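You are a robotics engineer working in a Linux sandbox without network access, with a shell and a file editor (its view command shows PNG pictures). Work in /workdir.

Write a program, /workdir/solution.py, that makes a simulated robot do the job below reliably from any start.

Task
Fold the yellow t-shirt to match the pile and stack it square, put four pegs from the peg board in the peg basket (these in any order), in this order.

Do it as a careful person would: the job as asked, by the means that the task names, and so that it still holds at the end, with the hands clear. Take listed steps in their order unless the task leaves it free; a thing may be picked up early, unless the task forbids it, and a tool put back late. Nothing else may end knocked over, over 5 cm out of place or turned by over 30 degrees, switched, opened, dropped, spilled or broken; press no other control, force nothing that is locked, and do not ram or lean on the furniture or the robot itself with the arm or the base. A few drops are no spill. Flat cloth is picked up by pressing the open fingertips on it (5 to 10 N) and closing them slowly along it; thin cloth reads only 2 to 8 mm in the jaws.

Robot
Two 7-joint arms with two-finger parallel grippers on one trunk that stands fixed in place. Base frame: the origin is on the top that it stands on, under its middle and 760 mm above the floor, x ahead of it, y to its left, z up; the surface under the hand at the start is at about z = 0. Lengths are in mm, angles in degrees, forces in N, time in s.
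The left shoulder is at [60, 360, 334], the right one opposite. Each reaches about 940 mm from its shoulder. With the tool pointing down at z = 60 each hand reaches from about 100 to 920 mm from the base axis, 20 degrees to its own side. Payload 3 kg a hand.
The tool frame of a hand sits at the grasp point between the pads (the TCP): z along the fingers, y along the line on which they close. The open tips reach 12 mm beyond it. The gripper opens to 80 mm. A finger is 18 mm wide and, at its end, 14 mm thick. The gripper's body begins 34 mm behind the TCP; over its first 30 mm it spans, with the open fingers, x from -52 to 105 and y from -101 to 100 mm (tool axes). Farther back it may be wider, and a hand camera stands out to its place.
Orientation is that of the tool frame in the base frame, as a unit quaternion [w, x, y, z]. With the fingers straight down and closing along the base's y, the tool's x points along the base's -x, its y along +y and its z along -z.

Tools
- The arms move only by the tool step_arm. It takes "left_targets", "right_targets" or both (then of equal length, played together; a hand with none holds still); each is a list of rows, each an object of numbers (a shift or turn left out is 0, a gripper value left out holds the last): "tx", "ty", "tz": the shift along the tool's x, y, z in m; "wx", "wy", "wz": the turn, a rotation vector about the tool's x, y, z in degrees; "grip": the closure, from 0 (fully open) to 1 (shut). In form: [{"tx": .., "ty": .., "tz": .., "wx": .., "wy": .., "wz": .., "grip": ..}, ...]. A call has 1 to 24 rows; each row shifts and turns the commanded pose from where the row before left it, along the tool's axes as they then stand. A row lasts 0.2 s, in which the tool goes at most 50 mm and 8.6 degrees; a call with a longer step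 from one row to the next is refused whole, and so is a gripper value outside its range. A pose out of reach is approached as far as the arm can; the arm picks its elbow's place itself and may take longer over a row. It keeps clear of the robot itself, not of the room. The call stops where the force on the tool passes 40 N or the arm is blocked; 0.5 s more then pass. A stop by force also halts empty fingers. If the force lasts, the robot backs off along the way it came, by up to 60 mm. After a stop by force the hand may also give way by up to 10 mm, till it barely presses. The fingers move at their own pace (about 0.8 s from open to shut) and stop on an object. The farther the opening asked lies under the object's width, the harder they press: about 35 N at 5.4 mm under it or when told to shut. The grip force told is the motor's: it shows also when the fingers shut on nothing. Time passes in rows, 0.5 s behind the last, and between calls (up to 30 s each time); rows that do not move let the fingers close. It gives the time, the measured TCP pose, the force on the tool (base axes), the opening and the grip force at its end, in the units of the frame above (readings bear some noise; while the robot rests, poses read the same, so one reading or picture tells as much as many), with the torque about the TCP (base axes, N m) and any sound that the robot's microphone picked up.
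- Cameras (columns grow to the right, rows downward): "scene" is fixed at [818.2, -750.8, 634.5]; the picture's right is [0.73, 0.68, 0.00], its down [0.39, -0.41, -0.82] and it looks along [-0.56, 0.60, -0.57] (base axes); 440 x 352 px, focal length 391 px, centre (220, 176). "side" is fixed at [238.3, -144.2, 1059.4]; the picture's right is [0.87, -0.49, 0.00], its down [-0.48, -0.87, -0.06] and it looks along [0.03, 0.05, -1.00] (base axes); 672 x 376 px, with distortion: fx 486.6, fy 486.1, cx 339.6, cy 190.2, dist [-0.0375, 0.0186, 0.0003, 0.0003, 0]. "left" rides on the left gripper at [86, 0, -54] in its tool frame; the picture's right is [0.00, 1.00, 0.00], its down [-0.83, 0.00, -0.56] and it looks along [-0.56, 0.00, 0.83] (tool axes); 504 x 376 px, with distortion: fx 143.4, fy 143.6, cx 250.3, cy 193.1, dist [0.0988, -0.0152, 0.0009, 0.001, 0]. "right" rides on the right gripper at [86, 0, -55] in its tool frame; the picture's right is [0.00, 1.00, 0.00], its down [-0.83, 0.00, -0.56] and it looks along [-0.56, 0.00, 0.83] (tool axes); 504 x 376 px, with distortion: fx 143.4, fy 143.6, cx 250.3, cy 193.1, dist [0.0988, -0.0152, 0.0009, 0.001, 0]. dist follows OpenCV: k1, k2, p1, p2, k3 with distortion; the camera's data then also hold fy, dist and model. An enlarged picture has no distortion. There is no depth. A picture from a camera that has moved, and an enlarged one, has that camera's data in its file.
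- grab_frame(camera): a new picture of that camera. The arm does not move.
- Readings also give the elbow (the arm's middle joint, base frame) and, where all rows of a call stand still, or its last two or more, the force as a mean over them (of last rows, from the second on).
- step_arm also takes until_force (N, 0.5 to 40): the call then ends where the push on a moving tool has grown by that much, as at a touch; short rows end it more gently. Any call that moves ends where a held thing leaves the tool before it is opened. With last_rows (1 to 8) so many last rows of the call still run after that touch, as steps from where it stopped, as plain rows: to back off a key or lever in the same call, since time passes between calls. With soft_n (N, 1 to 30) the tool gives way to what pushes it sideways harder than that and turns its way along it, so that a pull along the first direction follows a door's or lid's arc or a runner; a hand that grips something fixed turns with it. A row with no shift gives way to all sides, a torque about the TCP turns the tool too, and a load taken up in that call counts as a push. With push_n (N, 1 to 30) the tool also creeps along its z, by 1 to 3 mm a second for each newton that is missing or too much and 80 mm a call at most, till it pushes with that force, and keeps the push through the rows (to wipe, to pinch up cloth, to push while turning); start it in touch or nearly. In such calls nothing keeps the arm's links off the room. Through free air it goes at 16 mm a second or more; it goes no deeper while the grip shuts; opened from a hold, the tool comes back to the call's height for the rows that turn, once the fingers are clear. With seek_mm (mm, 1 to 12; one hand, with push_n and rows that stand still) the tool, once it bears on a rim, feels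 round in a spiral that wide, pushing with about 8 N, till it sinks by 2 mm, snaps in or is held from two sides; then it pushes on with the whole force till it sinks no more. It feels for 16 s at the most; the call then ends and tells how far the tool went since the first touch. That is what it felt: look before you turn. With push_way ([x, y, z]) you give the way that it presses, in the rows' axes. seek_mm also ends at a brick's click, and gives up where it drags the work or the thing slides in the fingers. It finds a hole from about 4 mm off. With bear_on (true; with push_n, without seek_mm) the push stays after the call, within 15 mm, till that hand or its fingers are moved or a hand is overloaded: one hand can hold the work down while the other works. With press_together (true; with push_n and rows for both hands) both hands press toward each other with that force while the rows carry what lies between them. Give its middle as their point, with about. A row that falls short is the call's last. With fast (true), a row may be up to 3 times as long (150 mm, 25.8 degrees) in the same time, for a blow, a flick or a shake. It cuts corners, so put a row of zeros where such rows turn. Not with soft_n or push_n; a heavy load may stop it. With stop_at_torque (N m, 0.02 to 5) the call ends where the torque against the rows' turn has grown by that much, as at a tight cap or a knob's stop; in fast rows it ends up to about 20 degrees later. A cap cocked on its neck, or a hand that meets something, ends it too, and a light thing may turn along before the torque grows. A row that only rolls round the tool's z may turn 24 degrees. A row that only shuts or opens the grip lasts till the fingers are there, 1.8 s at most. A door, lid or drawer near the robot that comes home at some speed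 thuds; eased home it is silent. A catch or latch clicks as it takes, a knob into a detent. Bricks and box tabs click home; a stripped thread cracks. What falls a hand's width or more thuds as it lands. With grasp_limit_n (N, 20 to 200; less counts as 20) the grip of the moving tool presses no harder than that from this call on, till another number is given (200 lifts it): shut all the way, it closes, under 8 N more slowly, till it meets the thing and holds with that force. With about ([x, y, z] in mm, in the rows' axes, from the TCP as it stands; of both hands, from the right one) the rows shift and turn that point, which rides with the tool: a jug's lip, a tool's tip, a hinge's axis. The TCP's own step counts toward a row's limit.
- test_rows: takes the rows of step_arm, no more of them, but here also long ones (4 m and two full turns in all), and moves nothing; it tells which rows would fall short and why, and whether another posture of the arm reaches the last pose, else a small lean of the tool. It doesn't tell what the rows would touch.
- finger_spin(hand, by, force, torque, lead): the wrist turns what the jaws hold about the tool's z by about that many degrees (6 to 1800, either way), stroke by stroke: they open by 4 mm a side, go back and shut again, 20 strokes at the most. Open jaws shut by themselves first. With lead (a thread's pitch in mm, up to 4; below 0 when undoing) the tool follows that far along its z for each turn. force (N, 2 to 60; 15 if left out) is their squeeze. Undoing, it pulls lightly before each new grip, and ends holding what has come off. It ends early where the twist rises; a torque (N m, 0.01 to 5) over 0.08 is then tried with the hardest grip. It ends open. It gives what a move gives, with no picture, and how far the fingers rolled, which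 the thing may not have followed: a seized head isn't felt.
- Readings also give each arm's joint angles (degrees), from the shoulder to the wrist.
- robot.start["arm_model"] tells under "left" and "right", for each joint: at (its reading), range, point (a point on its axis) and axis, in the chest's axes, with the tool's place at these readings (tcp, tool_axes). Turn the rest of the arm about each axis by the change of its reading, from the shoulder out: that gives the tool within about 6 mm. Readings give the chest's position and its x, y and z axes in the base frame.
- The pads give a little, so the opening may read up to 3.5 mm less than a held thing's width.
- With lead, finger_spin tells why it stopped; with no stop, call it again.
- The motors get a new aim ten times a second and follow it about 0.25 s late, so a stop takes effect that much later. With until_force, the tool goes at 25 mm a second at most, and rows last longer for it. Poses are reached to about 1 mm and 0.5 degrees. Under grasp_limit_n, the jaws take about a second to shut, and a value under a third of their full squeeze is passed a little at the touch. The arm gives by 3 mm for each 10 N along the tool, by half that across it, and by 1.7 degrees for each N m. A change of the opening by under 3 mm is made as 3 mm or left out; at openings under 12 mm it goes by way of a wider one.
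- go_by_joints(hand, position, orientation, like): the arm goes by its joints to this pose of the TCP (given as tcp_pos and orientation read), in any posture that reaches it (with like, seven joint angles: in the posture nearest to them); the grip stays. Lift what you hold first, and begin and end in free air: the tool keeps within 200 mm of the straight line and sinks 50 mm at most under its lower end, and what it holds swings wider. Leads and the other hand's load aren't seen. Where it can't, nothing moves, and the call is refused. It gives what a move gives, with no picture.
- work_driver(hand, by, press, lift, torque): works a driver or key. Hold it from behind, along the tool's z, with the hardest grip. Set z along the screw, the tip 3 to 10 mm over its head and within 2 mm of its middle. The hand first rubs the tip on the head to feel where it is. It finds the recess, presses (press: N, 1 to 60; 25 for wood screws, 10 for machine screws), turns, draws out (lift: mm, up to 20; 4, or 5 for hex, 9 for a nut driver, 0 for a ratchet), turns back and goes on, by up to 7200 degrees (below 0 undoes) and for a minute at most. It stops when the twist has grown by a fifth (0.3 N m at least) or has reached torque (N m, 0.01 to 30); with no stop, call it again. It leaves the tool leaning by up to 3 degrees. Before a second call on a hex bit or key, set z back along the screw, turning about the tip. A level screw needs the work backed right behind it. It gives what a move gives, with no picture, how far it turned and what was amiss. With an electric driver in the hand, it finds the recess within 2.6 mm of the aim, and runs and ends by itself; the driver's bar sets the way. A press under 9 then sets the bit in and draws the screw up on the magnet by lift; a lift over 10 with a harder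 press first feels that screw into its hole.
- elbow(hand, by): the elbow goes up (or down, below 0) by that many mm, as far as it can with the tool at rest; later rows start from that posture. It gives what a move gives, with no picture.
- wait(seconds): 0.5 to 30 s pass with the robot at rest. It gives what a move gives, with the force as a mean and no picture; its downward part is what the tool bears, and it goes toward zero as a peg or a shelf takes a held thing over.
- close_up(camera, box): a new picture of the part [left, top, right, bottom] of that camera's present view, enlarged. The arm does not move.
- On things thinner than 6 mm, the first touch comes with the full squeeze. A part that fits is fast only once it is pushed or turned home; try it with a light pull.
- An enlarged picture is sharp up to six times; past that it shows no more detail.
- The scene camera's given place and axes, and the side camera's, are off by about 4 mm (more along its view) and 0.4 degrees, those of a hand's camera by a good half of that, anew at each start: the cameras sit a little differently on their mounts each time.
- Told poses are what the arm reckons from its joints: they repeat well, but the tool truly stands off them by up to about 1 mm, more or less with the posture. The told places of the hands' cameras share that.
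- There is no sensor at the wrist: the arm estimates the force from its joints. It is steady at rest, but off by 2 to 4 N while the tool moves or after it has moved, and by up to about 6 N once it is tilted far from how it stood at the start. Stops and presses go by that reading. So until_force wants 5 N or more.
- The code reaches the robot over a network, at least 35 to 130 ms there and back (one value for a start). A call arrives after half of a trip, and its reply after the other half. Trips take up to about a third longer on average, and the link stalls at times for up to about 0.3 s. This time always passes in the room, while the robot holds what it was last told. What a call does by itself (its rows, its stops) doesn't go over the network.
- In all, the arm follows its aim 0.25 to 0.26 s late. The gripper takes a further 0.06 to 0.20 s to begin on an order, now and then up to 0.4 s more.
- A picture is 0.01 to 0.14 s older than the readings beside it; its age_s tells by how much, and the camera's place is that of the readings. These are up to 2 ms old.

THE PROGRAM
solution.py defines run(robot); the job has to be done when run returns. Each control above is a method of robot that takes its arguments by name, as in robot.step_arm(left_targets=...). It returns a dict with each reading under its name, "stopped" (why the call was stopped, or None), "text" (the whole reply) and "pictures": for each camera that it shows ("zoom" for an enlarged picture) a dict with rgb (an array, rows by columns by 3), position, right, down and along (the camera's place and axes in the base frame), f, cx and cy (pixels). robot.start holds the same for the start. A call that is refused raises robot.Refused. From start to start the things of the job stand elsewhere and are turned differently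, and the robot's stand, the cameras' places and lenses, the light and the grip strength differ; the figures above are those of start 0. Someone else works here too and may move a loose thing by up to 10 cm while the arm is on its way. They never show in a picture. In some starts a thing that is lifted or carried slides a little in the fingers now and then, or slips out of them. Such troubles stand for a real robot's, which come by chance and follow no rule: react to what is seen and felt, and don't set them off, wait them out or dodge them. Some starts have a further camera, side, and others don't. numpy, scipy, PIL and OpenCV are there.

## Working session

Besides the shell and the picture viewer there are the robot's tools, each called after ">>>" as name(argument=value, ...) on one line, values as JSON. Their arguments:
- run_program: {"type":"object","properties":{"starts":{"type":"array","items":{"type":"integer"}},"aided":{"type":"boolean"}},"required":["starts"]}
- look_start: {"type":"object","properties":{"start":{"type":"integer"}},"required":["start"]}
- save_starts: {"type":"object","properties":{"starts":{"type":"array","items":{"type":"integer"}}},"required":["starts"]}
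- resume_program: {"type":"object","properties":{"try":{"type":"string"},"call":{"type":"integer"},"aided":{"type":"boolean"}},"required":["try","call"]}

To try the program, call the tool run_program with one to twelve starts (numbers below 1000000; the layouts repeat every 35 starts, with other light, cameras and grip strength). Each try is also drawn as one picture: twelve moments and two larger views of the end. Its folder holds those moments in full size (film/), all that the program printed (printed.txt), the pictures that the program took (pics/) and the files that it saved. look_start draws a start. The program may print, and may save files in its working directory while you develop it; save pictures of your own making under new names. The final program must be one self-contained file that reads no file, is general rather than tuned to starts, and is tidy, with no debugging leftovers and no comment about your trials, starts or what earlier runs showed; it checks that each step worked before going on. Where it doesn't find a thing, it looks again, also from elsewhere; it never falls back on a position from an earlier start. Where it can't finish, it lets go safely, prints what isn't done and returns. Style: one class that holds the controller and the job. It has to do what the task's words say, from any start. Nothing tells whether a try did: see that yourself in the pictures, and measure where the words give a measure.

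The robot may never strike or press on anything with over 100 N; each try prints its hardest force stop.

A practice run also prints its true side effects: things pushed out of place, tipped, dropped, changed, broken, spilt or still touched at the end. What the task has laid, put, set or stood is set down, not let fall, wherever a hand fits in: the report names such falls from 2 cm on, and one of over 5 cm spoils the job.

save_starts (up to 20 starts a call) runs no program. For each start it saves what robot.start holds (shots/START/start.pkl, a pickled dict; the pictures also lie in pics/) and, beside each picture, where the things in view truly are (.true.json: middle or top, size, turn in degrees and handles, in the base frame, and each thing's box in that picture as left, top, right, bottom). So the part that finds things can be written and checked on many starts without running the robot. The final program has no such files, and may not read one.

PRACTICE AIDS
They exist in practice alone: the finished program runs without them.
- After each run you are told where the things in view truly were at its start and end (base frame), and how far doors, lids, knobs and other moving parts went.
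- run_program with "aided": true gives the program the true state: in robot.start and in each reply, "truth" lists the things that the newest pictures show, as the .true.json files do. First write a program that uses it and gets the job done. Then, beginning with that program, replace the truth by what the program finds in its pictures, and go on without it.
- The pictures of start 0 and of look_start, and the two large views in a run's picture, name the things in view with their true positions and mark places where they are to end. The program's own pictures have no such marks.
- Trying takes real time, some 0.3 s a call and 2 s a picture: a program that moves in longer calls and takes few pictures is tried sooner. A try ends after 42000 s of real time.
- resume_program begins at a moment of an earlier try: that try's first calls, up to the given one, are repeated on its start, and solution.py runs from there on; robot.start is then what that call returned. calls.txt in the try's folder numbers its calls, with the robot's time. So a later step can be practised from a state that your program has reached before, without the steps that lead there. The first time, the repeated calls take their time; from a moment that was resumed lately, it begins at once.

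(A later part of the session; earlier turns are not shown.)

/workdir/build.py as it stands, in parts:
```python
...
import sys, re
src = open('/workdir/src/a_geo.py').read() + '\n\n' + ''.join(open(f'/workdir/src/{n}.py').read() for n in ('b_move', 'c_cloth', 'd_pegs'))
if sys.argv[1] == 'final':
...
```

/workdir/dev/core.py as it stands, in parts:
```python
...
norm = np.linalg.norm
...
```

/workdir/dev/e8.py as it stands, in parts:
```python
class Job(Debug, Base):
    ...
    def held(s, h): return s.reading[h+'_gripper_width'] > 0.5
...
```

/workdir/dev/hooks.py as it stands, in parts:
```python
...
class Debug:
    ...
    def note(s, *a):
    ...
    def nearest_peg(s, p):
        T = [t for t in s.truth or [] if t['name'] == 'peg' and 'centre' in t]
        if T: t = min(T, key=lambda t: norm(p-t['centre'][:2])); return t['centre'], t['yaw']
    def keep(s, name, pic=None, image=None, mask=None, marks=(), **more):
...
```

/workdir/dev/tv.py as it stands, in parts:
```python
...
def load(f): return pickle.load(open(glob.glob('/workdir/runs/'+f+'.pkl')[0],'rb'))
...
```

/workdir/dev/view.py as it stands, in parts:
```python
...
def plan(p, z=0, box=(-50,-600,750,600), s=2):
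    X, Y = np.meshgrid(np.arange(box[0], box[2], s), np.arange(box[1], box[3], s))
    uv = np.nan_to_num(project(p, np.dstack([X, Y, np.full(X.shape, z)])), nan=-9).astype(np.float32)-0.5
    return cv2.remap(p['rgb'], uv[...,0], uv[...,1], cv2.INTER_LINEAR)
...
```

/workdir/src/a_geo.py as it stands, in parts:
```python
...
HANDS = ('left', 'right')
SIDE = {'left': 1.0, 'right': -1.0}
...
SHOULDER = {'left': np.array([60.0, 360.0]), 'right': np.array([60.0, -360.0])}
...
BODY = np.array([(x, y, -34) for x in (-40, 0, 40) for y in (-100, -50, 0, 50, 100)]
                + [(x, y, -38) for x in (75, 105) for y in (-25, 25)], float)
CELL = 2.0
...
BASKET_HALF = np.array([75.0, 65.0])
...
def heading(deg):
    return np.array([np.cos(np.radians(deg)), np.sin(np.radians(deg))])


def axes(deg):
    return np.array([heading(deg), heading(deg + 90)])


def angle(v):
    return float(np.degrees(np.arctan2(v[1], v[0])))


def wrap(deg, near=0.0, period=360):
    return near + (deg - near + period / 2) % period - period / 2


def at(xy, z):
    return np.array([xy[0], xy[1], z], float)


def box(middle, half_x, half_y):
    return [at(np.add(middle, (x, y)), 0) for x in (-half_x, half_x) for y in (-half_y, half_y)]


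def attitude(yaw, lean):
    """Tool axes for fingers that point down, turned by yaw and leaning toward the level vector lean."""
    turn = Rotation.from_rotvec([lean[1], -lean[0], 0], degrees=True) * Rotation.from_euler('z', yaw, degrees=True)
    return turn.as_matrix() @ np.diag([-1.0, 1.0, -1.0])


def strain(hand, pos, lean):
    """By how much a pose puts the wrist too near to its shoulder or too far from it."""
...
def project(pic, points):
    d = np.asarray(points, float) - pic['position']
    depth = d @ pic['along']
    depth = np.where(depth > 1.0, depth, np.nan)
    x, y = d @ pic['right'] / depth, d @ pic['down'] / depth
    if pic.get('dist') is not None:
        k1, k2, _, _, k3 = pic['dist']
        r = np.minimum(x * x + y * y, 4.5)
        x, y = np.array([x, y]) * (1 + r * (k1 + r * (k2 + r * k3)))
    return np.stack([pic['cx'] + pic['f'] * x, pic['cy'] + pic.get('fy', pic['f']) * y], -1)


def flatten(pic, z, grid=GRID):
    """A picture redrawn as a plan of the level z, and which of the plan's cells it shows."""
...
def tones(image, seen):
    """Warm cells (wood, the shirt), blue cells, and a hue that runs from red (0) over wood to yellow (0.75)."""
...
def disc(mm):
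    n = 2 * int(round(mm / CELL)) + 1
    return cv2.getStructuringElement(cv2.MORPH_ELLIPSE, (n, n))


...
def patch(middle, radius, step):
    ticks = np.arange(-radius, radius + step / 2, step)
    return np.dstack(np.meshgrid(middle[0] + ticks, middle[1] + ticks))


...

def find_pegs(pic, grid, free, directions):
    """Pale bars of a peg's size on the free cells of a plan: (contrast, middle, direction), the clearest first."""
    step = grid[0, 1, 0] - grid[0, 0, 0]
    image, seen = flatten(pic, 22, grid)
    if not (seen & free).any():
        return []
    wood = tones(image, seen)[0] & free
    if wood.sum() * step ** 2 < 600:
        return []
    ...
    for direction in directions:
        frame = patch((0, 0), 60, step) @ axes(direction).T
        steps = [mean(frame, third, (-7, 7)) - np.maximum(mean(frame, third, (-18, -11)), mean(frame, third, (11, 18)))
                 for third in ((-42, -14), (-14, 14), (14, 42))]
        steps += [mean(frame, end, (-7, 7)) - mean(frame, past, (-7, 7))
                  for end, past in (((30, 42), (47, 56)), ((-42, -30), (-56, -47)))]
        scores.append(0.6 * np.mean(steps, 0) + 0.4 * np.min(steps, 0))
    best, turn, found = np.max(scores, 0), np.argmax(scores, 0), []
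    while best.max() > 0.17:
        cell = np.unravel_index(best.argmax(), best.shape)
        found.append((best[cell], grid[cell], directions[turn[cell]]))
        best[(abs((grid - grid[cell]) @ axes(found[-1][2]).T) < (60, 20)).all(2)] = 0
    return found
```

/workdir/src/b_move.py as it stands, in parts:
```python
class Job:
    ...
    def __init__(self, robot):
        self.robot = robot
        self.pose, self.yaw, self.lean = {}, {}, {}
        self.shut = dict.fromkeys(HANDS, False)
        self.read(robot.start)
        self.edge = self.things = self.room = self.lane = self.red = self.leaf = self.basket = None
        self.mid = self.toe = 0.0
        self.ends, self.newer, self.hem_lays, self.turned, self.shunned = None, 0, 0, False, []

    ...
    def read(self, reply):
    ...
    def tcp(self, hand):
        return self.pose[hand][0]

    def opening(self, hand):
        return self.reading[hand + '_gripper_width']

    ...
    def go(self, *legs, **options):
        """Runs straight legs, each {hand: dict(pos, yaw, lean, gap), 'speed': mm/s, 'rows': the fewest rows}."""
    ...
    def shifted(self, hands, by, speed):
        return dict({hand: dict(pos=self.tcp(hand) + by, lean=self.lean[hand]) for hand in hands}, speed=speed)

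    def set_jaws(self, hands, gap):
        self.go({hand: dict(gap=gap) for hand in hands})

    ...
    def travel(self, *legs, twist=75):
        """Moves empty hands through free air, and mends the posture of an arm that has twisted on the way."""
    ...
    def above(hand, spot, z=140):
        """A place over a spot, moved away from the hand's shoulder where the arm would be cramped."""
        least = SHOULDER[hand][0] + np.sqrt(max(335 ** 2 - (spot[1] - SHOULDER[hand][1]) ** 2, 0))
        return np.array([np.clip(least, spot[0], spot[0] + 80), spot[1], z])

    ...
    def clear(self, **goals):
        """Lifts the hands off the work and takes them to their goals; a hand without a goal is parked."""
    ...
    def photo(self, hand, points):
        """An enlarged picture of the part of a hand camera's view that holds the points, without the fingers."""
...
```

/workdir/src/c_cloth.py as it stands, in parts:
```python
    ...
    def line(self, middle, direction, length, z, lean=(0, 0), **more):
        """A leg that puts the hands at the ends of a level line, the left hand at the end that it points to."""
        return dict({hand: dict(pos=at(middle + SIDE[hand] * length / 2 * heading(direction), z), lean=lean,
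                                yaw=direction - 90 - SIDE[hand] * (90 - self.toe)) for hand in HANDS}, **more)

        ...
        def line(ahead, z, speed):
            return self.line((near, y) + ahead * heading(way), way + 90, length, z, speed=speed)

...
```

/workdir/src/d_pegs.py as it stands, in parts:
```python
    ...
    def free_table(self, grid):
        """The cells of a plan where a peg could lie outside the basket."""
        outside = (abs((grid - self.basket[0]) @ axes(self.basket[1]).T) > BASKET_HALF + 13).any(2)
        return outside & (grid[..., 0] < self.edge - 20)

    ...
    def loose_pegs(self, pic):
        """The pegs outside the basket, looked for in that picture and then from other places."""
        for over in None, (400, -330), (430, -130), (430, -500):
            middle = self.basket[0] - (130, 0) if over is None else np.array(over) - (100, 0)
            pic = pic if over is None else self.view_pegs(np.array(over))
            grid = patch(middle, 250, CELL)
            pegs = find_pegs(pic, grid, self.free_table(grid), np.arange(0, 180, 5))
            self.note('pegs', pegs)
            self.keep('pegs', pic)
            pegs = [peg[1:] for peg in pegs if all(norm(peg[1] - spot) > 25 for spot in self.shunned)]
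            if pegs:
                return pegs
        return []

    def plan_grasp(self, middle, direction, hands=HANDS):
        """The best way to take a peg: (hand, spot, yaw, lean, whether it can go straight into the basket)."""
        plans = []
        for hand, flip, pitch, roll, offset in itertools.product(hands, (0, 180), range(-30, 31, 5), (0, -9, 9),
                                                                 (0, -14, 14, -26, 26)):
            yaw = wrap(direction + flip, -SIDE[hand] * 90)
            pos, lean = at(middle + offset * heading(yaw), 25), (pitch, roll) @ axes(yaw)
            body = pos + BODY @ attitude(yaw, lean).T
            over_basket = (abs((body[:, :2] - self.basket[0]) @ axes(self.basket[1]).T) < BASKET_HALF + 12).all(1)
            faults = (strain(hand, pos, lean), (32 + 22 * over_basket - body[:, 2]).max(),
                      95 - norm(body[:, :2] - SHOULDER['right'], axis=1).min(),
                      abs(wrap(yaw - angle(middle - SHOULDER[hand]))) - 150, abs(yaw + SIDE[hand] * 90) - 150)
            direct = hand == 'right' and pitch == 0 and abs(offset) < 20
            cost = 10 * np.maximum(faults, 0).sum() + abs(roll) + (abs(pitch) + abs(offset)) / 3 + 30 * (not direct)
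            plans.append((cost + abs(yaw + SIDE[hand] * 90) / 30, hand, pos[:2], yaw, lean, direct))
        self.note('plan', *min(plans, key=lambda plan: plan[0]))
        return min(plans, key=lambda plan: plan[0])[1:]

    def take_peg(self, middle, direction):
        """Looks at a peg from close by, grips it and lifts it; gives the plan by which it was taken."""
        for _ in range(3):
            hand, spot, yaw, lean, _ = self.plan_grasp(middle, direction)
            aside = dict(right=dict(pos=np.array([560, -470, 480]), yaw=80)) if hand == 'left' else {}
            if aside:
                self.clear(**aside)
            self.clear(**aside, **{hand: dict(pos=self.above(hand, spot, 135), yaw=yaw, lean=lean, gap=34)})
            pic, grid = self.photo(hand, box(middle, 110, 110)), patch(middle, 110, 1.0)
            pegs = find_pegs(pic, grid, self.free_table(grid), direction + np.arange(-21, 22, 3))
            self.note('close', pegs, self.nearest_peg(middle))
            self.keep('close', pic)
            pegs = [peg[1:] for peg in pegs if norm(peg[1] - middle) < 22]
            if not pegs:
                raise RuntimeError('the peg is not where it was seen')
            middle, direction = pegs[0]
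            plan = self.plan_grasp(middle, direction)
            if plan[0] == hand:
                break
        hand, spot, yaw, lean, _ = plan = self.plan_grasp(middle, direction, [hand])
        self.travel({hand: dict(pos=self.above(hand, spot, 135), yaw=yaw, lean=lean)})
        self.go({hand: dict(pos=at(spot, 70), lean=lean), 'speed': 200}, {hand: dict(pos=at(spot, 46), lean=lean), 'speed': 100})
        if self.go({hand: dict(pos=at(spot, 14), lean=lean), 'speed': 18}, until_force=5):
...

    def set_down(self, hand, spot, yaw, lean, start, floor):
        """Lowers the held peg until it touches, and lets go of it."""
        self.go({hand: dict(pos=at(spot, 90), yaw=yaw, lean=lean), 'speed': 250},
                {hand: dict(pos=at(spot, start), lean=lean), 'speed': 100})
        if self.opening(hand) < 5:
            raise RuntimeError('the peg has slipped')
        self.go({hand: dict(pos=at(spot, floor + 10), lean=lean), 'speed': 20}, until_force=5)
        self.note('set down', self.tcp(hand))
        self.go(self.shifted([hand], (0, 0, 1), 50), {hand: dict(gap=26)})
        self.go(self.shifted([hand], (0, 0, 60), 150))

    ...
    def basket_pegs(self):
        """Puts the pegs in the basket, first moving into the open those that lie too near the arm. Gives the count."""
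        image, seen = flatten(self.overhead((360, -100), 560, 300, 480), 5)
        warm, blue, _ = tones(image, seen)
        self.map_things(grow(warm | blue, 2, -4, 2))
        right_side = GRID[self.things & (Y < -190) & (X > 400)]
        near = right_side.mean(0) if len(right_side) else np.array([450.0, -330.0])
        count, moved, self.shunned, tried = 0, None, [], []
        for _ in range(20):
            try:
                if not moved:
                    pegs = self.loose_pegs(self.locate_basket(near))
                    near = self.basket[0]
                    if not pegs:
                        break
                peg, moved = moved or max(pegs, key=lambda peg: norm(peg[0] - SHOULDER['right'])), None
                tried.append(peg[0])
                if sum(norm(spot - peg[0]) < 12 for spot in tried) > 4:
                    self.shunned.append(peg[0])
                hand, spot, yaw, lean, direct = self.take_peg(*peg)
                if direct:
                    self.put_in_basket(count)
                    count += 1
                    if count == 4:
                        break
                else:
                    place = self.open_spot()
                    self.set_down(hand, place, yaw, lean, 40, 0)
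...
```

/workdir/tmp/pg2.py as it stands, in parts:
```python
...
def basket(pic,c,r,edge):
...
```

View /workdir/tmp/o.jpg

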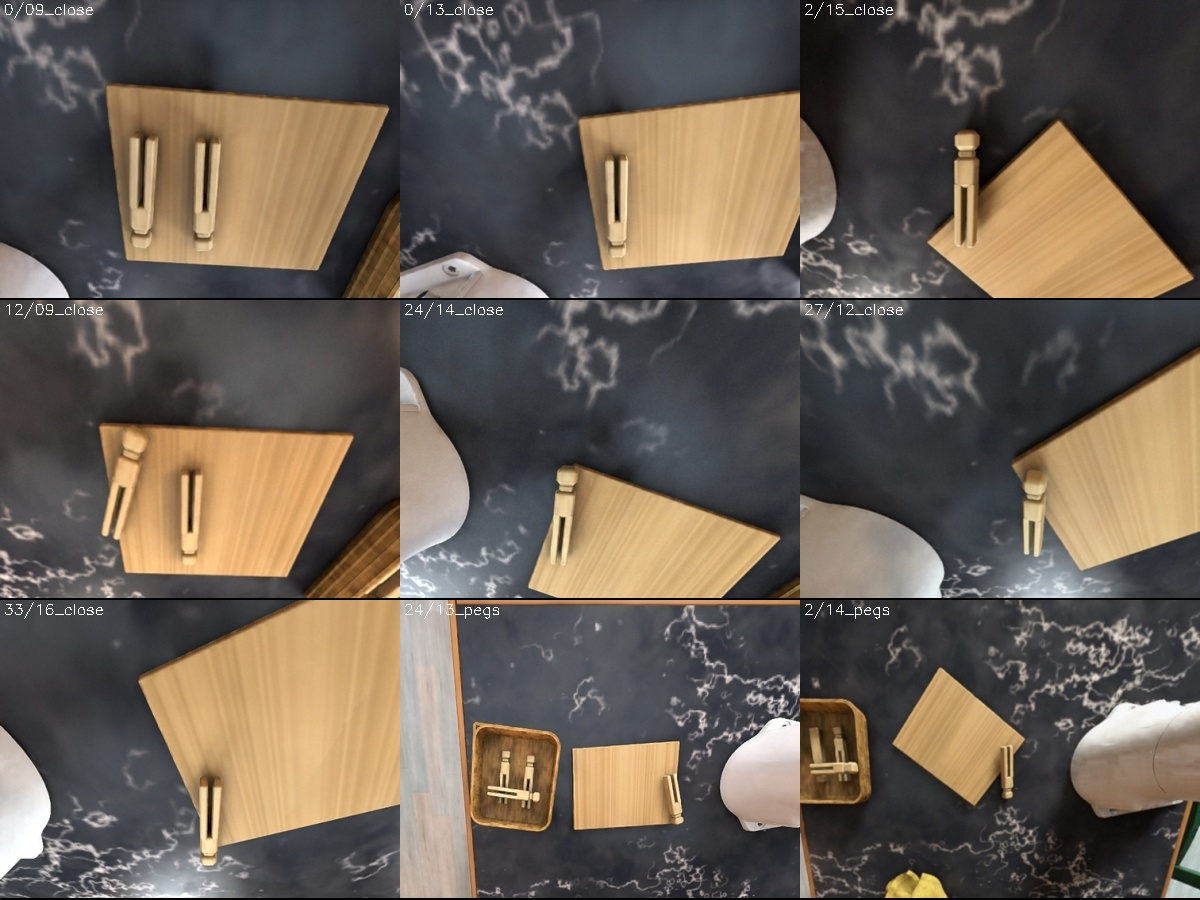

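```bash
cd /workdir; cat > tmp/t5.py <<'E'
import sys,glob,pickle,numpy as np
sys.path.insert(0,'/workdir')
exec(open('/workdir/src/a_geo.py').read())
if len(sys.argv)>2: exec(open(sys.argv[2]).read())
kind=sys.argv[1]
rows=[]
for f in sorted(glob.glob(f'runs/012_start*/*_{kind}.pkl')):
    d=pickle.load(open(f,'rb')); pic=d['pic']; b=d['basket']
    T=[t for t in d['truth'] or [] if t['name']=='peg' and 'centre' in t]
    T=[t for t in T if (abs((np.array(t['centre'][:2])-b[0])@axes(b[1]).T)>BASKET_HALF).any()]
    # point looked at
    h,w=pic['rgb'].shape[:2]
    ray=np.array(pic['along'])+np.array(pic['right'])*(w/2-pic['cx'])/pic['f']+np.array(pic['down'])*(h/2-pic['cy'])/pic['f']
    c=(np.array(pic['position'])-ray*pic['position'][2]/ray[2])[:2]
    hand='L' if norm(d['pose']['left'][0]-pic['position'])<130 else 'R'
    grid=patch(c,130,1.0) if kind=='close' else patch(c,280,2.0)
    free=(abs((grid-b[0])@axes(b[1]).T)>BASKET_HALF+13).any(2)&(grid[...,0]<d['edge']-20)
    P=find_pegs(pic,grid,free,np.arange(0,180,5),0.05)
    seen=flatten(pic,22,grid)[1]
    out=[]; used=set()
    for t in T:
        p=np.array(t['centre'][:2])
        if abs(p-c).max()>(75 if kind=='close' else 230): 
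            used|={i for i,q in enumerate(P) if norm(q[1]-p)<45}; continue
        m=[(i,q) for i,q in enumerate(P) if norm(q[1]-p)<22]
        if m:
            i,q=m[0]; used.add(i); e=(q[1]-p)@axes(t['yaw']).T
            rows.append((hand,q[0],*e,wrap(q[2]-t['yaw'],0,180),f))
        else: rows.append((hand,0,0,0,0,f))
    F=[q for i,q in enumerate(P) if i not in used]
    if F: rows.append(('F',F[0][0],*F[0][1],F[0][2],f))
for k in 'LRF':
    R=sorted([r for r in rows if r[0]==k],key=lambda r:r[1]*(-1 if k=='F' else 1))
    if not R: continue
    A=np.array([r[1:5] for r in R],float)
    print(k,len(R),'score pct',np.percentile(A[:,0],[0,10,50,90,100]).round(2), 'err p90/max' if k!='F' else '',np.percentile(abs(A[:,1:]),[90,100],axis=0).round(1).tolist() if k!='F' else '')
    last=None;n=0
    for r in R:
        s=r[-1].split('/')[1]
        if s!=last and n<6: print('   ',np.round(r[1:5],2),r[-1]); n+=1
        last=s
E
sed -i 's/def find_pegs(pic, grid, free, directions):/def find_pegs(pic, grid, free, directions, least):/; s/while best.max() > 0.17:/while best.max() > least:/' src/a_geo.py
time python3 tmp/t5.py close; time python3 tmp/t5.py pegs
```

```text
L 56 score pct [0.   0.12 0.17 0.31 0.36] err p90/max [[8.5, 3.5, 2.0], [11.1, 3.9, 5.0]]
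    [0 0 0 0] runs/012_start2/15_close.pkl
    [ 0.12 -1.69  0.12  1.  ] runs/012_start27/12_close.pkl
    [ 0.14 -7.65 -2.34  4.  ] runs/012_start0/19_close.pkl
    [ 0.14 -1.03 -0.39  1.  ] runs/012_start27/16_close.pkl
    [ 0.14 -6.1  -1.86 -1.  ] runs/012_start0/17_close.pkl
    [ 0.15 -9.82 -0.88  0.  ] runs/012_start12/09_close.pkl
R 77 score pct [0.22 0.27 0.31 0.46 0.51] err p90/max [[6.6, 3.4, 2.0], [8.1, 4.1, 7.0]]
    [ 0.22  3.54 -1.03  2.  ] runs/012_start9/15_close.pkl
    [ 0.26  2.23  0.89 -3.  ] runs/012_start34/12_close.pkl
    [ 0.26 -3.9   3.12 -2.  ] runs/012_start27/09_close.pkl
    [ 0.26 -1.52  3.27 -1.  ] runs/012_start33/08_close.pkl
    [ 0.27 -4.86  2.86 -2.  ] runs/012_start27/06_close.pkl
    [ 0.27 -3.98  3.69  0.  ] runs/012_start9/11_close.pkl
F 88 score pct [0.05 0.06 0.09 0.15 0.28]  
    [ 2.8000e-01  4.0129e+02 -3.8710e+01  1.4500e+02] runs/012_start33/12_close.pkl
    [ 2.4000e-01  4.1278e+02 -3.9240e+01  1.6000e+02] runs/012_start20/17_close.pkl
    [ 2.3000e-01  4.1262e+02 -5.6710e+01  1.3500e+02] runs/012_start11/13_close.pkl
    [ 2.1000e-01  4.0682e+02 -6.8070e+01  0.0000e+00] runs/012_start25/12_close.pkl
    [ 2.0000e-01  4.2472e+02 -8.0070e+01  1.2500e+02] runs/012_start4/11_close.pkl
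    [ 2.0000e-01  3.7441e+02 -9.5220e+01  0.0000e+00] runs/012_start2/19_close.pkl
R 210 score pct [0.06 0.18 0.27 0.36 0.44] err p90/max [[4.9, 3.9, 4.2], [9.0, 5.4, 8.0]]
    [ 0.06  8.97 -3.68 -4.  ] runs/012_start27/23_pegs.pkl
    [ 0.08 -3.64 -0.07  0.  ] runs/012_start12/24_pegs.pkl
    [ 0.16  3.49 -1.22 -8.  ] runs/012_start2/48_pegs.pkl
    [ 0.2   5.61 -2.3   1.  ] runs/012_start27/19_pegs.pkl
    [ 0.2   2.12 -2.69 -3.  ] runs/012_start2/41_pegs.pkl
    [ 0.2   4.74 -1.78  6.  ] runs/012_start27/13_pegs.pkl
F 123 score pct [0.05 0.05 0.07 0.12 0.22]  
    [ 2.2000e-01  3.3549e+02 -5.9060e+01  1.0000e+01] runs/012_start2/18_pegs.pkl
    [ 1.3000e-01  2.9961e+02 -3.7679e+02  4.0000e+01] runs/012_start20/05_pegs.pkl
    [ 1.2000e-01  3.3033e+02 -4.0371e+02  4.0000e+01] runs/012_start34/02_pegs.pkl
    [ 1.2000e-01  2.4274e+02 -3.3999e+02  3.0000e+01] runs/012_start4/02_pegs.pkl
    [ 1.2000e-01  3.8170e+02 -3.3357e+02  1.0000e+02] runs/012_start12/24_pegs.pkl
    [ 1.2000e-01  3.2276e+02 -6.2450e+01  0.0000e+00] runs/012_start27/23_pegs.pkl
real	4m56.073s
user	4m52.899s
sys	0m2.057s

real	4m36.741s
user	4m33.960s
sys	0m2.627s
```

```bash
cd /workdir; cat > tmp/t6.py <<'E'
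import sys,glob,pickle,numpy as np
exec(open('/workdir/src/a_geo.py').read())
fs=['0/03_close','0/09_close','0/13_close','2/15_close','2/03_close','12/09_close','24/14_close','27/12_close','33/16_close','2/14_pegs','27/23_pegs','12/24_pegs','2/48_pegs','0/11_pegs','33/14_pegs','24/13_pegs']
ims=[]
for f in fs:
    try: d=pickle.load(open(f'runs/012_start{f}.pkl','rb'))
    except Exception: continue
    T=[t for t in d['truth'] if t['name']=='peg' and 'centre' in t]
    t=min(T,key=lambda t:t['centre'][0])
    g=np.array(t['centre'][:2])+np.dstack(np.meshgrid(np.arange(-70,70,.33),np.arange(-25,25,.33)))@axes(t['yaw'])
    im,_=flatten(d['pic'],t['centre'][2]+8,g); im=np.ascontiguousarray(im[:,:,::-1].astype(np.uint8))
    for u in range(-60,61,20): cv2.line(im,(int((u+70)/.33),0),(int((u+70)/.33),8),(255,255,255))
    cv2.putText(im,f,(3,24),0,0.5,(255,255,255),1); ims.append(im)
while len(ims)%3: ims.append(ims[0]*0)
cv2.imwrite('tmp/o.jpg',np.vstack([np.hstack(ims[i:i+3]) for i in range(0,len(ims),3)]))
E
python3 tmp/t6.py
```

```text
(no output)
```

View /workdir/tmp/o.jpg

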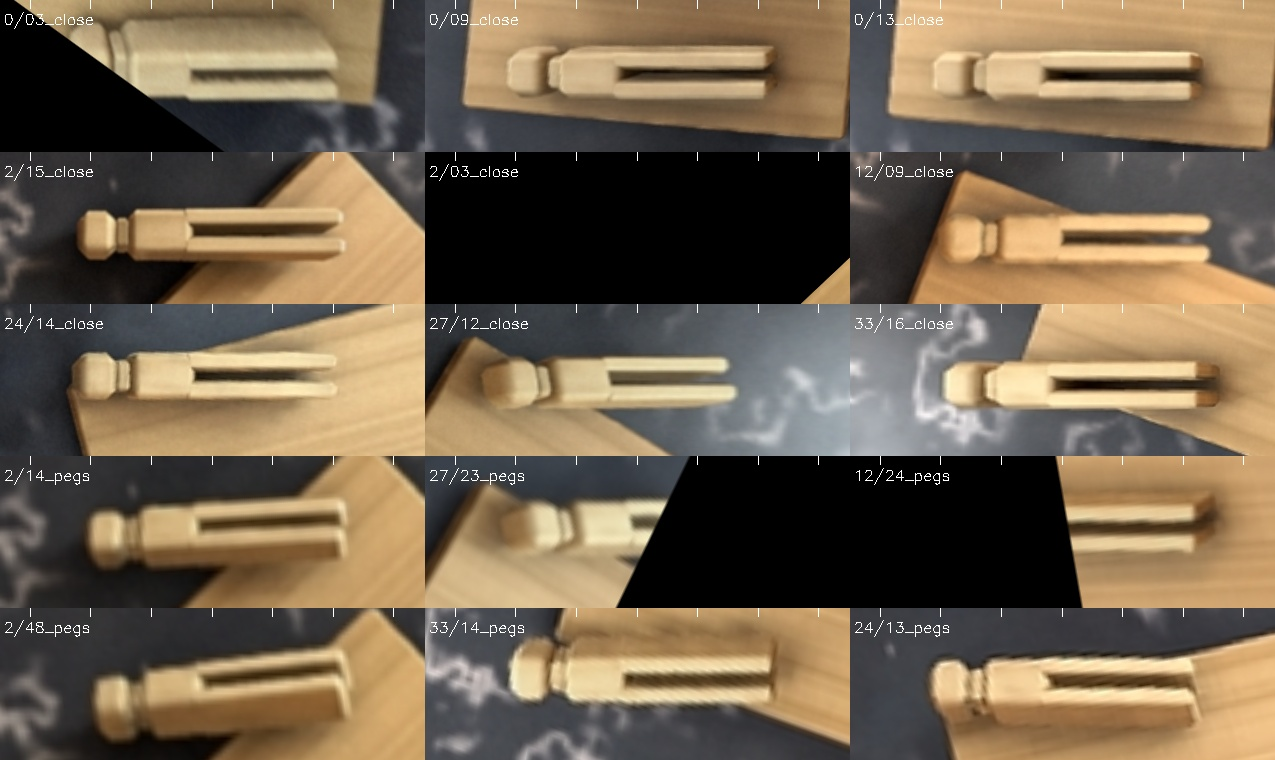

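```bash
cd /workdir; python3 - <<'E'
s=open('src/a_geo.py').read()
i=s.index('def find_pegs')
s=s[:i]+'''def find_pegs(pic, grid, free, directions, least):
    """Pale, slotted bars of a peg's size on the free cells of a plan: (middle, direction), the clearest first."""
    step = grid[0, 1, 0] - grid[0, 0, 0]
    image, seen = flatten(pic, 24, grid)
    if not (seen & free).any():
        return []
    wood = tones(image, seen)[0] & free
    if wood.sum() * step ** 2 < 600:
        return []
    red, green, blue = np.moveaxis(np.log(image + 4), 2, 0)
    tint = np.clip((green - blue) / np.median((green - blue)[wood]) * 5 - 1.2, 0, 1) * free
    ground = np.median(blue[wood] if wood.sum() * step ** 2 > 7000 else blue[seen & free])
    pale = cv2.morphologyEx(np.clip(blue - ground, 0, 0.55) * tint, cv2.MORPH_CLOSE, disc(4 * CELL / step))
    lit = np.clip(red - np.median(red[wood]) + 0.6, 0, 0.7) * tint

    def mean(plan, length, width):
        inside = np.minimum(frame - (length[0], width[0]), (length[1], width[1]) - frame)
        kernel = np.clip(inside / step + 0.5, 0, 1).prod(2).astype(np.float32)
        return cv2.filter2D(plan.astype(np.float32), -1, kernel / kernel.sum(), borderType=cv2.BORDER_CONSTANT)

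    def slot(end):
        lengths = [np.sort(end * np.array(part)) for part in ((-4, 14), (14, 32), (-22, -8))]
        *dark, body = (mean(lit, length, (-1.5, 1.5)) for length in lengths)
        prongs = [mean(lit, length, side) - middle for length, middle in zip(lengths, dark) for side in ((-7, -3), (3, 7))]
        return np.clip(np.min([body - dark[0], *prongs], 0), 0, None)

    scores = []
    for direction in directions:
        frame = patch((0, 0), 60, step) @ axes(direction).T
        steps = [mean(pale, third, (-7, 7)) - np.maximum(mean(pale, third, (-18, -11)), mean(pale, third, (11, 18)))
                 for third in ((-42, -14), (-14, 14), (14, 42))]
        steps += [mean(pale, end, (-7, 7)) - mean(pale, past, (-7, 7))
                  for end, past in (((30, 42), (47, 56)), ((-42, -30), (-56, -47)))]
        scores.append(0.6 * np.mean(steps, 0) + 0.4 * np.min(steps, 0) + np.maximum(slot(1), slot(-1)))
    best, turn, found = np.max(scores, 0), np.argmax(scores, 0), []
    while best.max() > least:
        cell = np.unravel_index(best.argmax(), best.shape)
        found.append((best[cell], grid[cell], directions[turn[cell]]))
        best[(abs((grid - grid[cell]) @ axes(found[-1][2]).T) < (60, 20)).all(2)] = 0
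    return found
'''
open('src/a_geo.py','w').write(s)
s=open('tmp/t5.py').read()
s=s.replace("for f in sorted(glob.glob(f'runs/012_start*/*_{kind}.pkl')):","for f in [f for f in sorted(glob.glob(f'runs/012_start*/*_{kind}.pkl')) if int(f.split('/')[2][:2])<17]:").replace('0.05)','0.1)')
s=s.replace("F=[q for i,q in enumerate(P) if i not in used]","F=[q for i,q in enumerate(P) if i not in used and q[1][1]<-170]")
s='import cv2;cv2.setNumThreads(1)\n'+s.replace("np.round(r[1:5],2)","np.round(r[1:5],2).tolist()")
open('tmp/t5.py','w').write(s)
E
(python3 tmp/t5.py close > tmp/c.txt &  python3 tmp/t5.py pegs > tmp/p.txt; wait); cat tmp/c.txt tmp/p.txt
```

```text
L 38 score pct [0.64 0.73 0.83 0.97 1.02] err p90/max [[8.0, 3.4, 2.0], [9.2, 4.3, 5.0]]
    [0.64, -2.53, -1.9, 0.0] runs/012_start4/14_close.pkl
    [0.7, 0.53, 0.15, 2.0] runs/012_start2/15_close.pkl
    [0.72, 1.7, -0.3, 0.0] runs/012_start20/16_close.pkl
    [0.72, -2.05, -0.9, 1.0] runs/012_start27/14_close.pkl
    [0.76, -4.14, -0.41, -1.0] runs/012_start0/13_close.pkl
    [0.77, -1.93, -0.83, 1.0] runs/012_start27/16_close.pkl
R 75 score pct [0.32 0.77 0.95 1.04 1.17] err p90/max [[6.4, 3.0, 2.6], [8.2, 4.0, 7.0]]
    [0.32, 1.74, -0.46, -2.0] runs/012_start2/03_close.pkl
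    [0.34, 4.07, 1.38, 7.0] runs/012_start27/09_close.pkl
    [0.44, 4.38, 0.39, 0.0] runs/012_start2/05_close.pkl
    [0.54, -2.97, 0.77, 6.0] runs/012_start20/11_close.pkl
    [0.7, 5.38, -2.3, 2.0] runs/012_start9/15_close.pkl
    [0.7, -0.24, 0.72, 5.0] runs/012_start20/13_close.pkl
F 17 score pct [0.1  0.11 0.12 0.14 0.18]  
    [0.18, 323.87, -479.5, 140.0] runs/012_start2/05_close.pkl
    [0.15, 402.43, -295.49, 170.0] runs/012_start34/13_close.pkl
    [0.14, 272.38, -376.25, 80.0] runs/012_start27/09_close.pkl
    [0.14, 297.79, -453.66, 95.0] runs/012_start2/03_close.pkl
    [0.13, 283.73, -403.38, 140.0] runs/012_start25/08_close.pkl
    [0.13, 329.07, -408.29, 35.0] runs/012_start34/03_close.pkl
R 149 score pct [0.34 0.66 0.84 0.94 1.05] err p90/max [[4.5, 3.4, 4.0], [8.6, 5.6, 8.0]]
    [0.34, -0.9, -4.34, -2.0] runs/012_start2/02_pegs.pkl
    [0.46, 4.74, -1.78, 6.0] runs/012_start27/13_pegs.pkl
    [0.54, 1.77, -1.71, -3.0] runs/012_start2/16_pegs.pkl
    [0.67, -1.43, 3.26, 0.0] runs/012_start20/15_pegs.pkl
    [0.7, -7.85, -4.0, -3.0] runs/012_start34/05_pegs.pkl
    [0.71, -3.3, 2.69, -5.0] runs/012_start20/12_pegs.pkl
F 20 score pct [0.1  0.1  0.11 0.12 0.13]  
    [0.13, 278.9, -347.67, 25.0] runs/012_start27/05_pegs.pkl
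    [0.13, 330.33, -403.71, 40.0] runs/012_start34/02_pegs.pkl
    [0.12, 299.61, -374.79, 40.0] runs/012_start20/05_pegs.pkl
    [0.12, 267.27, -413.97, 135.0] runs/012_start12/02_pegs.pkl
    [0.12, 304.67, -418.62, 45.0] runs/012_start20/02_pegs.pkl
    [0.12, 329.68, -403.47, 35.0] runs/012_start34/05_pegs.pkl
```

```bash
cd /workdir; python3 - <<'E'
s=open('src/a_geo.py').read()
s=s.replace("def find_pegs(pic, grid, free, directions, least):","def find_pegs(pic, grid, free, directions):").replace("while best.max() > least:","while best.max() > 0.2:")
s=s.replace("(middle, direction), the clearest first.\"\"\"\n    step","(score, middle, direction), the clearest first.\"\"\"\n    step")
open('src/a_geo.py','w').write(s)
s=open('src/d_pegs.py').read()
i=s.index('    def plan_grasp'); j=s.index('    def set_down')
s=s[:i]+'''    def plan_grasp(self, middle, direction, hands=HANDS):
        """The best way to take a peg: hand, spot, yaw, lean, opening, and whether it suits the basket as it is held."""
        plans = []
        for hand, flip, skew, offset in itertools.product(hands, (0, 180), (0, -25, 25, -45, 45), (0, -14, 14, -26, 26)):
            yaw = wrap(direction + flip + skew, -SIDE[hand] * 90)
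            pos = at(middle + offset * heading(direction), 25)
            failures = sum(tried == hand and norm(spot - middle) < 20 for tried, spot in self.missed)
            for pitch, roll in itertools.product(range(-35, 36, 5), (0, -9, 9)):
                lean = (pitch, roll) @ axes(yaw)
                body = pos + BODY @ attitude(yaw, lean).T
                over_basket = (abs((body[:, :2] - self.basket[0]) @ axes(self.basket[1]).T) < BASKET_HALF + 12).all(1)
                faults = (strain(hand, pos, lean), (32 + 22 * over_basket - body[:, 2]).max(),
                          95 - norm(body[:, :2] - SHOULDER['right'], axis=1).min(),
                          abs(wrap(yaw - angle(middle - SHOULDER[hand]))) - 150, abs(yaw + SIDE[hand] * 90) - 150)
                direct = hand == 'right' and pitch == 0 and abs(offset) < 20 and not skew
                cost = (10 * np.maximum(faults, 0).sum() + 30 * (not direct) + 50 * failures + abs(roll)
                        + (abs(pitch) + abs(offset) + 2 * abs(skew)) / 3 + abs(yaw + SIDE[hand] * 90) / 30)
                plans.append((cost, hand, pos[:2], yaw, lean, 34 + 0.6 * abs(skew), direct))
        self.note('plan', *min(plans, key=lambda plan: plan[0]))
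        return min(plans, key=lambda plan: plan[0])[1:]

    def take_peg(self, middle, direction):
        """Looks at a peg from close by, grips it and lifts it; gives the plan by which it was taken."""
        hand, spot, yaw, lean, gap, _ = self.plan_grasp(middle, direction)
        trial = hand, middle
        try:
            aside = dict(right=dict(pos=np.array([560, -470, 480]), yaw=80)) if hand == 'left' else {}
            if aside:
                self.clear(**aside)
            self.clear(**aside, **{hand: dict(pos=self.above(hand, spot, 135), yaw=yaw, lean=lean, gap=gap)})
            pic, grid = self.photo(hand, box(middle, 110, 110)), patch(middle, 110, 1.0)
            pegs = find_pegs(pic, grid, self.free_table(grid), direction + np.arange(-21, 22, 3))
            self.note('close', pegs, self.nearest_peg(middle))
            self.keep('close', pic)
            pegs = [peg[1:] for peg in pegs if norm(peg[1] - middle) < 22]
            if not pegs:
                raise RuntimeError('the peg is not where it was seen')
            hand, spot, yaw, lean, gap, _ = plan = self.plan_grasp(*pegs[0], [hand])
            self.travel({hand: dict(pos=self.above(hand, spot, 135), yaw=yaw, lean=lean, gap=gap)})
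            self.go(*({hand: dict(pos=at(spot, z), lean=lean), 'speed': speed} for z, speed in ((70, 200), (44, 70))))
            if self.go({hand: dict(pos=at(spot, 14), lean=lean), 'speed': 12}, until_force=5):
                if self.tcp(hand)[2] > 34:
                    raise RuntimeError('a finger has landed on something')
                self.go(self.shifted([hand], (0, 0, 1), 50))
            self.set_jaws([hand], 0)
            if not 9 < self.opening(hand) < 21:
                raise RuntimeError('the peg is not in the jaws')
        except RuntimeError:
            self.missed.append(trial)
            raise
        self.go(self.shifted([hand], (0, 0, 50), 150))
        return plan

'''+s[j:]
s=s.replace("count, moved, self.shunned, tried = 0, None, [], []","count, moved = 0, None")
s=s.replace('''                tried.append(peg[0])
                if sum(norm(spot - peg[0]) < 12 for spot in tried) > 4:
                    self.shunned.append(peg[0])
                hand, spot, yaw, lean, direct = self.take_peg(*peg)''','''                hand, spot, yaw, lean, _, direct = self.take_peg(*peg)''')
s=s.replace("pegs = [peg[1:] for peg in pegs if all(norm(peg[1] - spot) > 25 for spot in self.shunned)]","pegs = [peg[1:] for peg in pegs if sum(norm(peg[1] - spot) < 20 for _, spot in self.missed) < 6]")
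s=s.replace("for _ in range(20):","for _ in range(24):")
open('src/d_pegs.py','w').write(s)
s=open('src/b_move.py').read()
s=s.replace("self.ends, self.newer, self.hem_lays, self.turned, self.shunned = None, 0, 0, False, []","self.ends, self.newer, self.hem_lays, self.turned = None, 0, 0, False\n        self.shunned, self.missed = [], []")
open('src/b_move.py','w').write(s)
E
cat tmp/t1.py; cat dev/fake.py | head -70
```

```text
import sys,os,glob,pickle,time; sys.path[:0]=['/workdir']; os.makedirs('/workdir/tmp/dry',exist_ok=True); os.chdir('/workdir/tmp/dry')
import solution as S; from solution import *
class R: 
    Refused=Exception
for f in sorted(glob.glob('/workdir/runs/006_start*/pegs_right.pkl')):
    pic,truth,r=pickle.load(open(f,'rb')); st=int(f.split('/')[-2][9:]); R.start=pickle.load(open(f'/workdir/shots/{st}/start.pkl','rb')); j=Job(R); j.truth=truth; j.edge=575 if st in(0,4,9,24,31) else 626
    b=j.thing('peg basket'); t0=time.time()
    B=find_basket(pic,np.array([520,-345.]),150,np.arange(0,180,4),j.edge); t1=time.time()
    j.basket=B or (np.array(b['centre'][:2]),b['yaw']); grid=patch(j.basket[0]-(130,0),250,CELL)
    P=find_pegs(pic,grid,j.free_table(grid),np.arange(0,180,5)); t2=time.time()
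    print(st,'cam',(pic['position']-b['centre']).round(),B and ((B[0]-b['centre'][:2]).round(),round(wrap(B[1]-b['yaw'],0,180))),b['size'],['%.2f(%d,%d)'%(s,norm(p-j.nearest_peg(p)[0][:2]),wrap(a-j.nearest_peg(p)[1],0,180)) for s,p,a in P],round(t1-t0,1),round(t2-t1,1))
import json
for st in range(35):
    T={}
    for f in glob.glob(f'/workdir/shots/{st}/pics/*.true.json'):
        d=json.load(open(f)); d=d if isinstance(d,list) else d.get('things',d)
        for t in d:
            if 'centre' in t: T[(t['name'],*np.round(t['centre']))]=t
    b=[t for t in T.values() if t['name']=='peg basket']
    if not b: print(st,'no basket'); continue
    j.basket=np.array(b[0]['centre'][:2]),b[0]['yaw']; out=[]; log=[]; j.note=lambda *a:log.append(a[1]); t0=time.time()
    for t in T.values():
        if t['name']=='peg':
            p=np.array(t['centre'][:2]); h,spot,yaw,lean,direct=j.plan_grasp(p,t['yaw']); out.append('r%d %s%s y%d l%s o%d c%d'%(norm(p-SHOULDER['right']),h[0],'*' if direct else '',yaw,(lean@axes(yaw).T).round().astype(int),norm(spot-p),log[-1]))
    print(st,' | '.join(sorted(out)),round(time.time()-t0,1))
"""dry run: kinematic fake robot, checks row limits, reach and rough clearance"""
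import sys, os, pickle, numpy as np, traceback
sys.path.insert(0,'/workdir/dev'); import kin
from scipy.spatial.transform import Rotation as Rot
class Refused(Exception): pass
def balls(h,q):
    p,R,pts,ax=kin.fk(h,q); B=[]
    def seg(a,b,r,tag,n=6):
        for t in np.linspace(0,1,n): B.append((*(a+(b-a)*t),r,tag))
    seg(pts[0]-[0,0,300],pts[0],75,0); seg(pts[0]-ax[1]*60,pts[0]+ax[1]*60,62,0,3)
    seg(pts[0],pts[3],62,1); seg(pts[3],pts[4],55,2); seg(pts[4],p-R[:,2]*210,48,3,3); seg(p-R[:,2]*270,p-R[:,2]*120,47,3,4)
    seg(p+R@[-10,-68,-70],p+R@[-10,68,-70],38,4); seg(p+R@[50,0,-70],p+R@[78,0,-62],27,4,2)
    return np.array(B)
def where():
    return '>'.join(f.name for f in traceback.extract_stack() if f.name not in ('<module>','go','play','step_arm','where','check','run','travel'))
class Fake:
    Refused=Refused
    def __init__(s, start, pics=None):
        s.start=pickle.load(open(f'/workdir/shots/{start}/start.pkl','rb')); s.r=dict(s.start); s.pics=pics; s.q={h:np.array(s.r[h+'_joint angles']) for h in ('left','right')}; s.said=set()
    def check(s):
        A,B=balls('left',s.q['left']),balls('right',s.q['right']); out=[]
        D=np.linalg.norm(A[:,None,:3]-B[None,:,:3],axis=2)-A[:,None,3]-B[None,:,3]; i,j=np.unravel_index(D.argmin(),D.shape)
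        out.append((D.min(),'arms L%d R%d'%(A[i,4],B[j,4])))
        for n,X in (('L',A),('R',B)):
            out.append(((np.hypot(X[:,0],X[:,1])-X[:,3]-25).min(),n+' pole'))
            a,b=X[X[:,4]<=1],X[X[:,4]>=3]; out.append(((np.linalg.norm(a[:,None,:3]-b[None,:,:3],axis=2)-a[:,None,3]-b[None,:,3]).min(),n+' self'))
        return min(out)
    def step_arm(s, **k):
        r=dict(s.r); S={}; worst=(1e9,); bad=None
        for h in ('left','right'):
            if k.get(h+'_targets'):
                w,x,y,z=r[h+'_orientation']; S[h]=[np.array(r[h+'_tcp_pos']),Rot.from_quat([x,y,z,w]).as_matrix()]; n=len(k[h+'_targets']); assert n<=24
        for i in range(n):
            for h in S:
                row=k[h+'_targets'][i]; p,R=S[h]
                t=np.array([row.get(a,0) for a in ('tx','ty','tz')])*1000; w=np.array([row.get(a,0) for a in ('wx','wy','wz')]); m=3 if k.get('fast') else 1
                assert np.linalg.norm(t)<=50*m and np.linalg.norm(w)<=8.6*m,(t,w)
                assert not (k.get('fast') and 'push_n' in k)
                p=p+R@t; R=R@Rot.from_rotvec(w,degrees=True).as_matrix(); q=s.q[h].copy(); q[0]+=q[2]*.3*np.cos(np.radians(q[1])); q[2]*=.7; s.q[h],e=kin.ik(h,p,R,q,margin=1); S[h]=[p,R]
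                if e>3 and (not bad or e>bad[0]): bad=(e.round(),h,p.round(),s.q[h].round())
                if 'grip' in row: r[h+'_gripper_width']=max(4,80*(1-row['grip'])); r[h+'_grip_force']=33*(row['grip']>.9)
            c=s.check()
            if c[0]<worst[0]: worst=(*c,[S[h][0].round() for h in S])
            if 'until_force' in k and len(S)==2 and np.linalg.norm(S['left'][0]-S['right'][0])>getattr(s,'taut',1e9): r['stopped']='as was asked'; break
        else: r['stopped']=None
        if bad: print('REACH',where(),*bad)
        if worst[0]<25: print('CLOSE',where(),round(worst[0]),*worst[1:])
        for h,(p,R) in S.items():
            if 'push_n' in k: p=np.r_[p[:2],15]
            x,y,z,w=Rot.from_matrix(R).as_quat(); r[h+'_tcp_pos']=p; r[h+'_orientation']=[w,x,y,z]; r[h+'_joint angles']=s.q[h].round()
        r['time_s']+=n*0.2+0.65+2.5*('push_n' in k); r['text']=''; s.r=r; return r
    def go_by_joints(s,hand,position,orientation,like):
        w,x,y,z=orientation; s.q[hand],e=kin.ik(hand,np.array(position),Rot.from_quat([x,y,z,w]).as_matrix(),like); print('JOINTS',where(),hand,np.round(position),s.q[hand].round(),round(e))
        s.r=dict(s.r,**{hand+'_tcp_pos':position,hand+'_orientation':orientation,hand+'_joint angles':s.q[hand]}); return s.r
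    def wait(s,seconds): s.r=dict(s.r,time_s=s.r['time_s']+seconds); return s.r
    def close_up(s,camera,box):
        p,t=s.pics(s,camera); return dict(pictures={'zoom':p,camera:p},truth=t)
    def grab_frame(s,camera): return s.close_up(camera,None)
```

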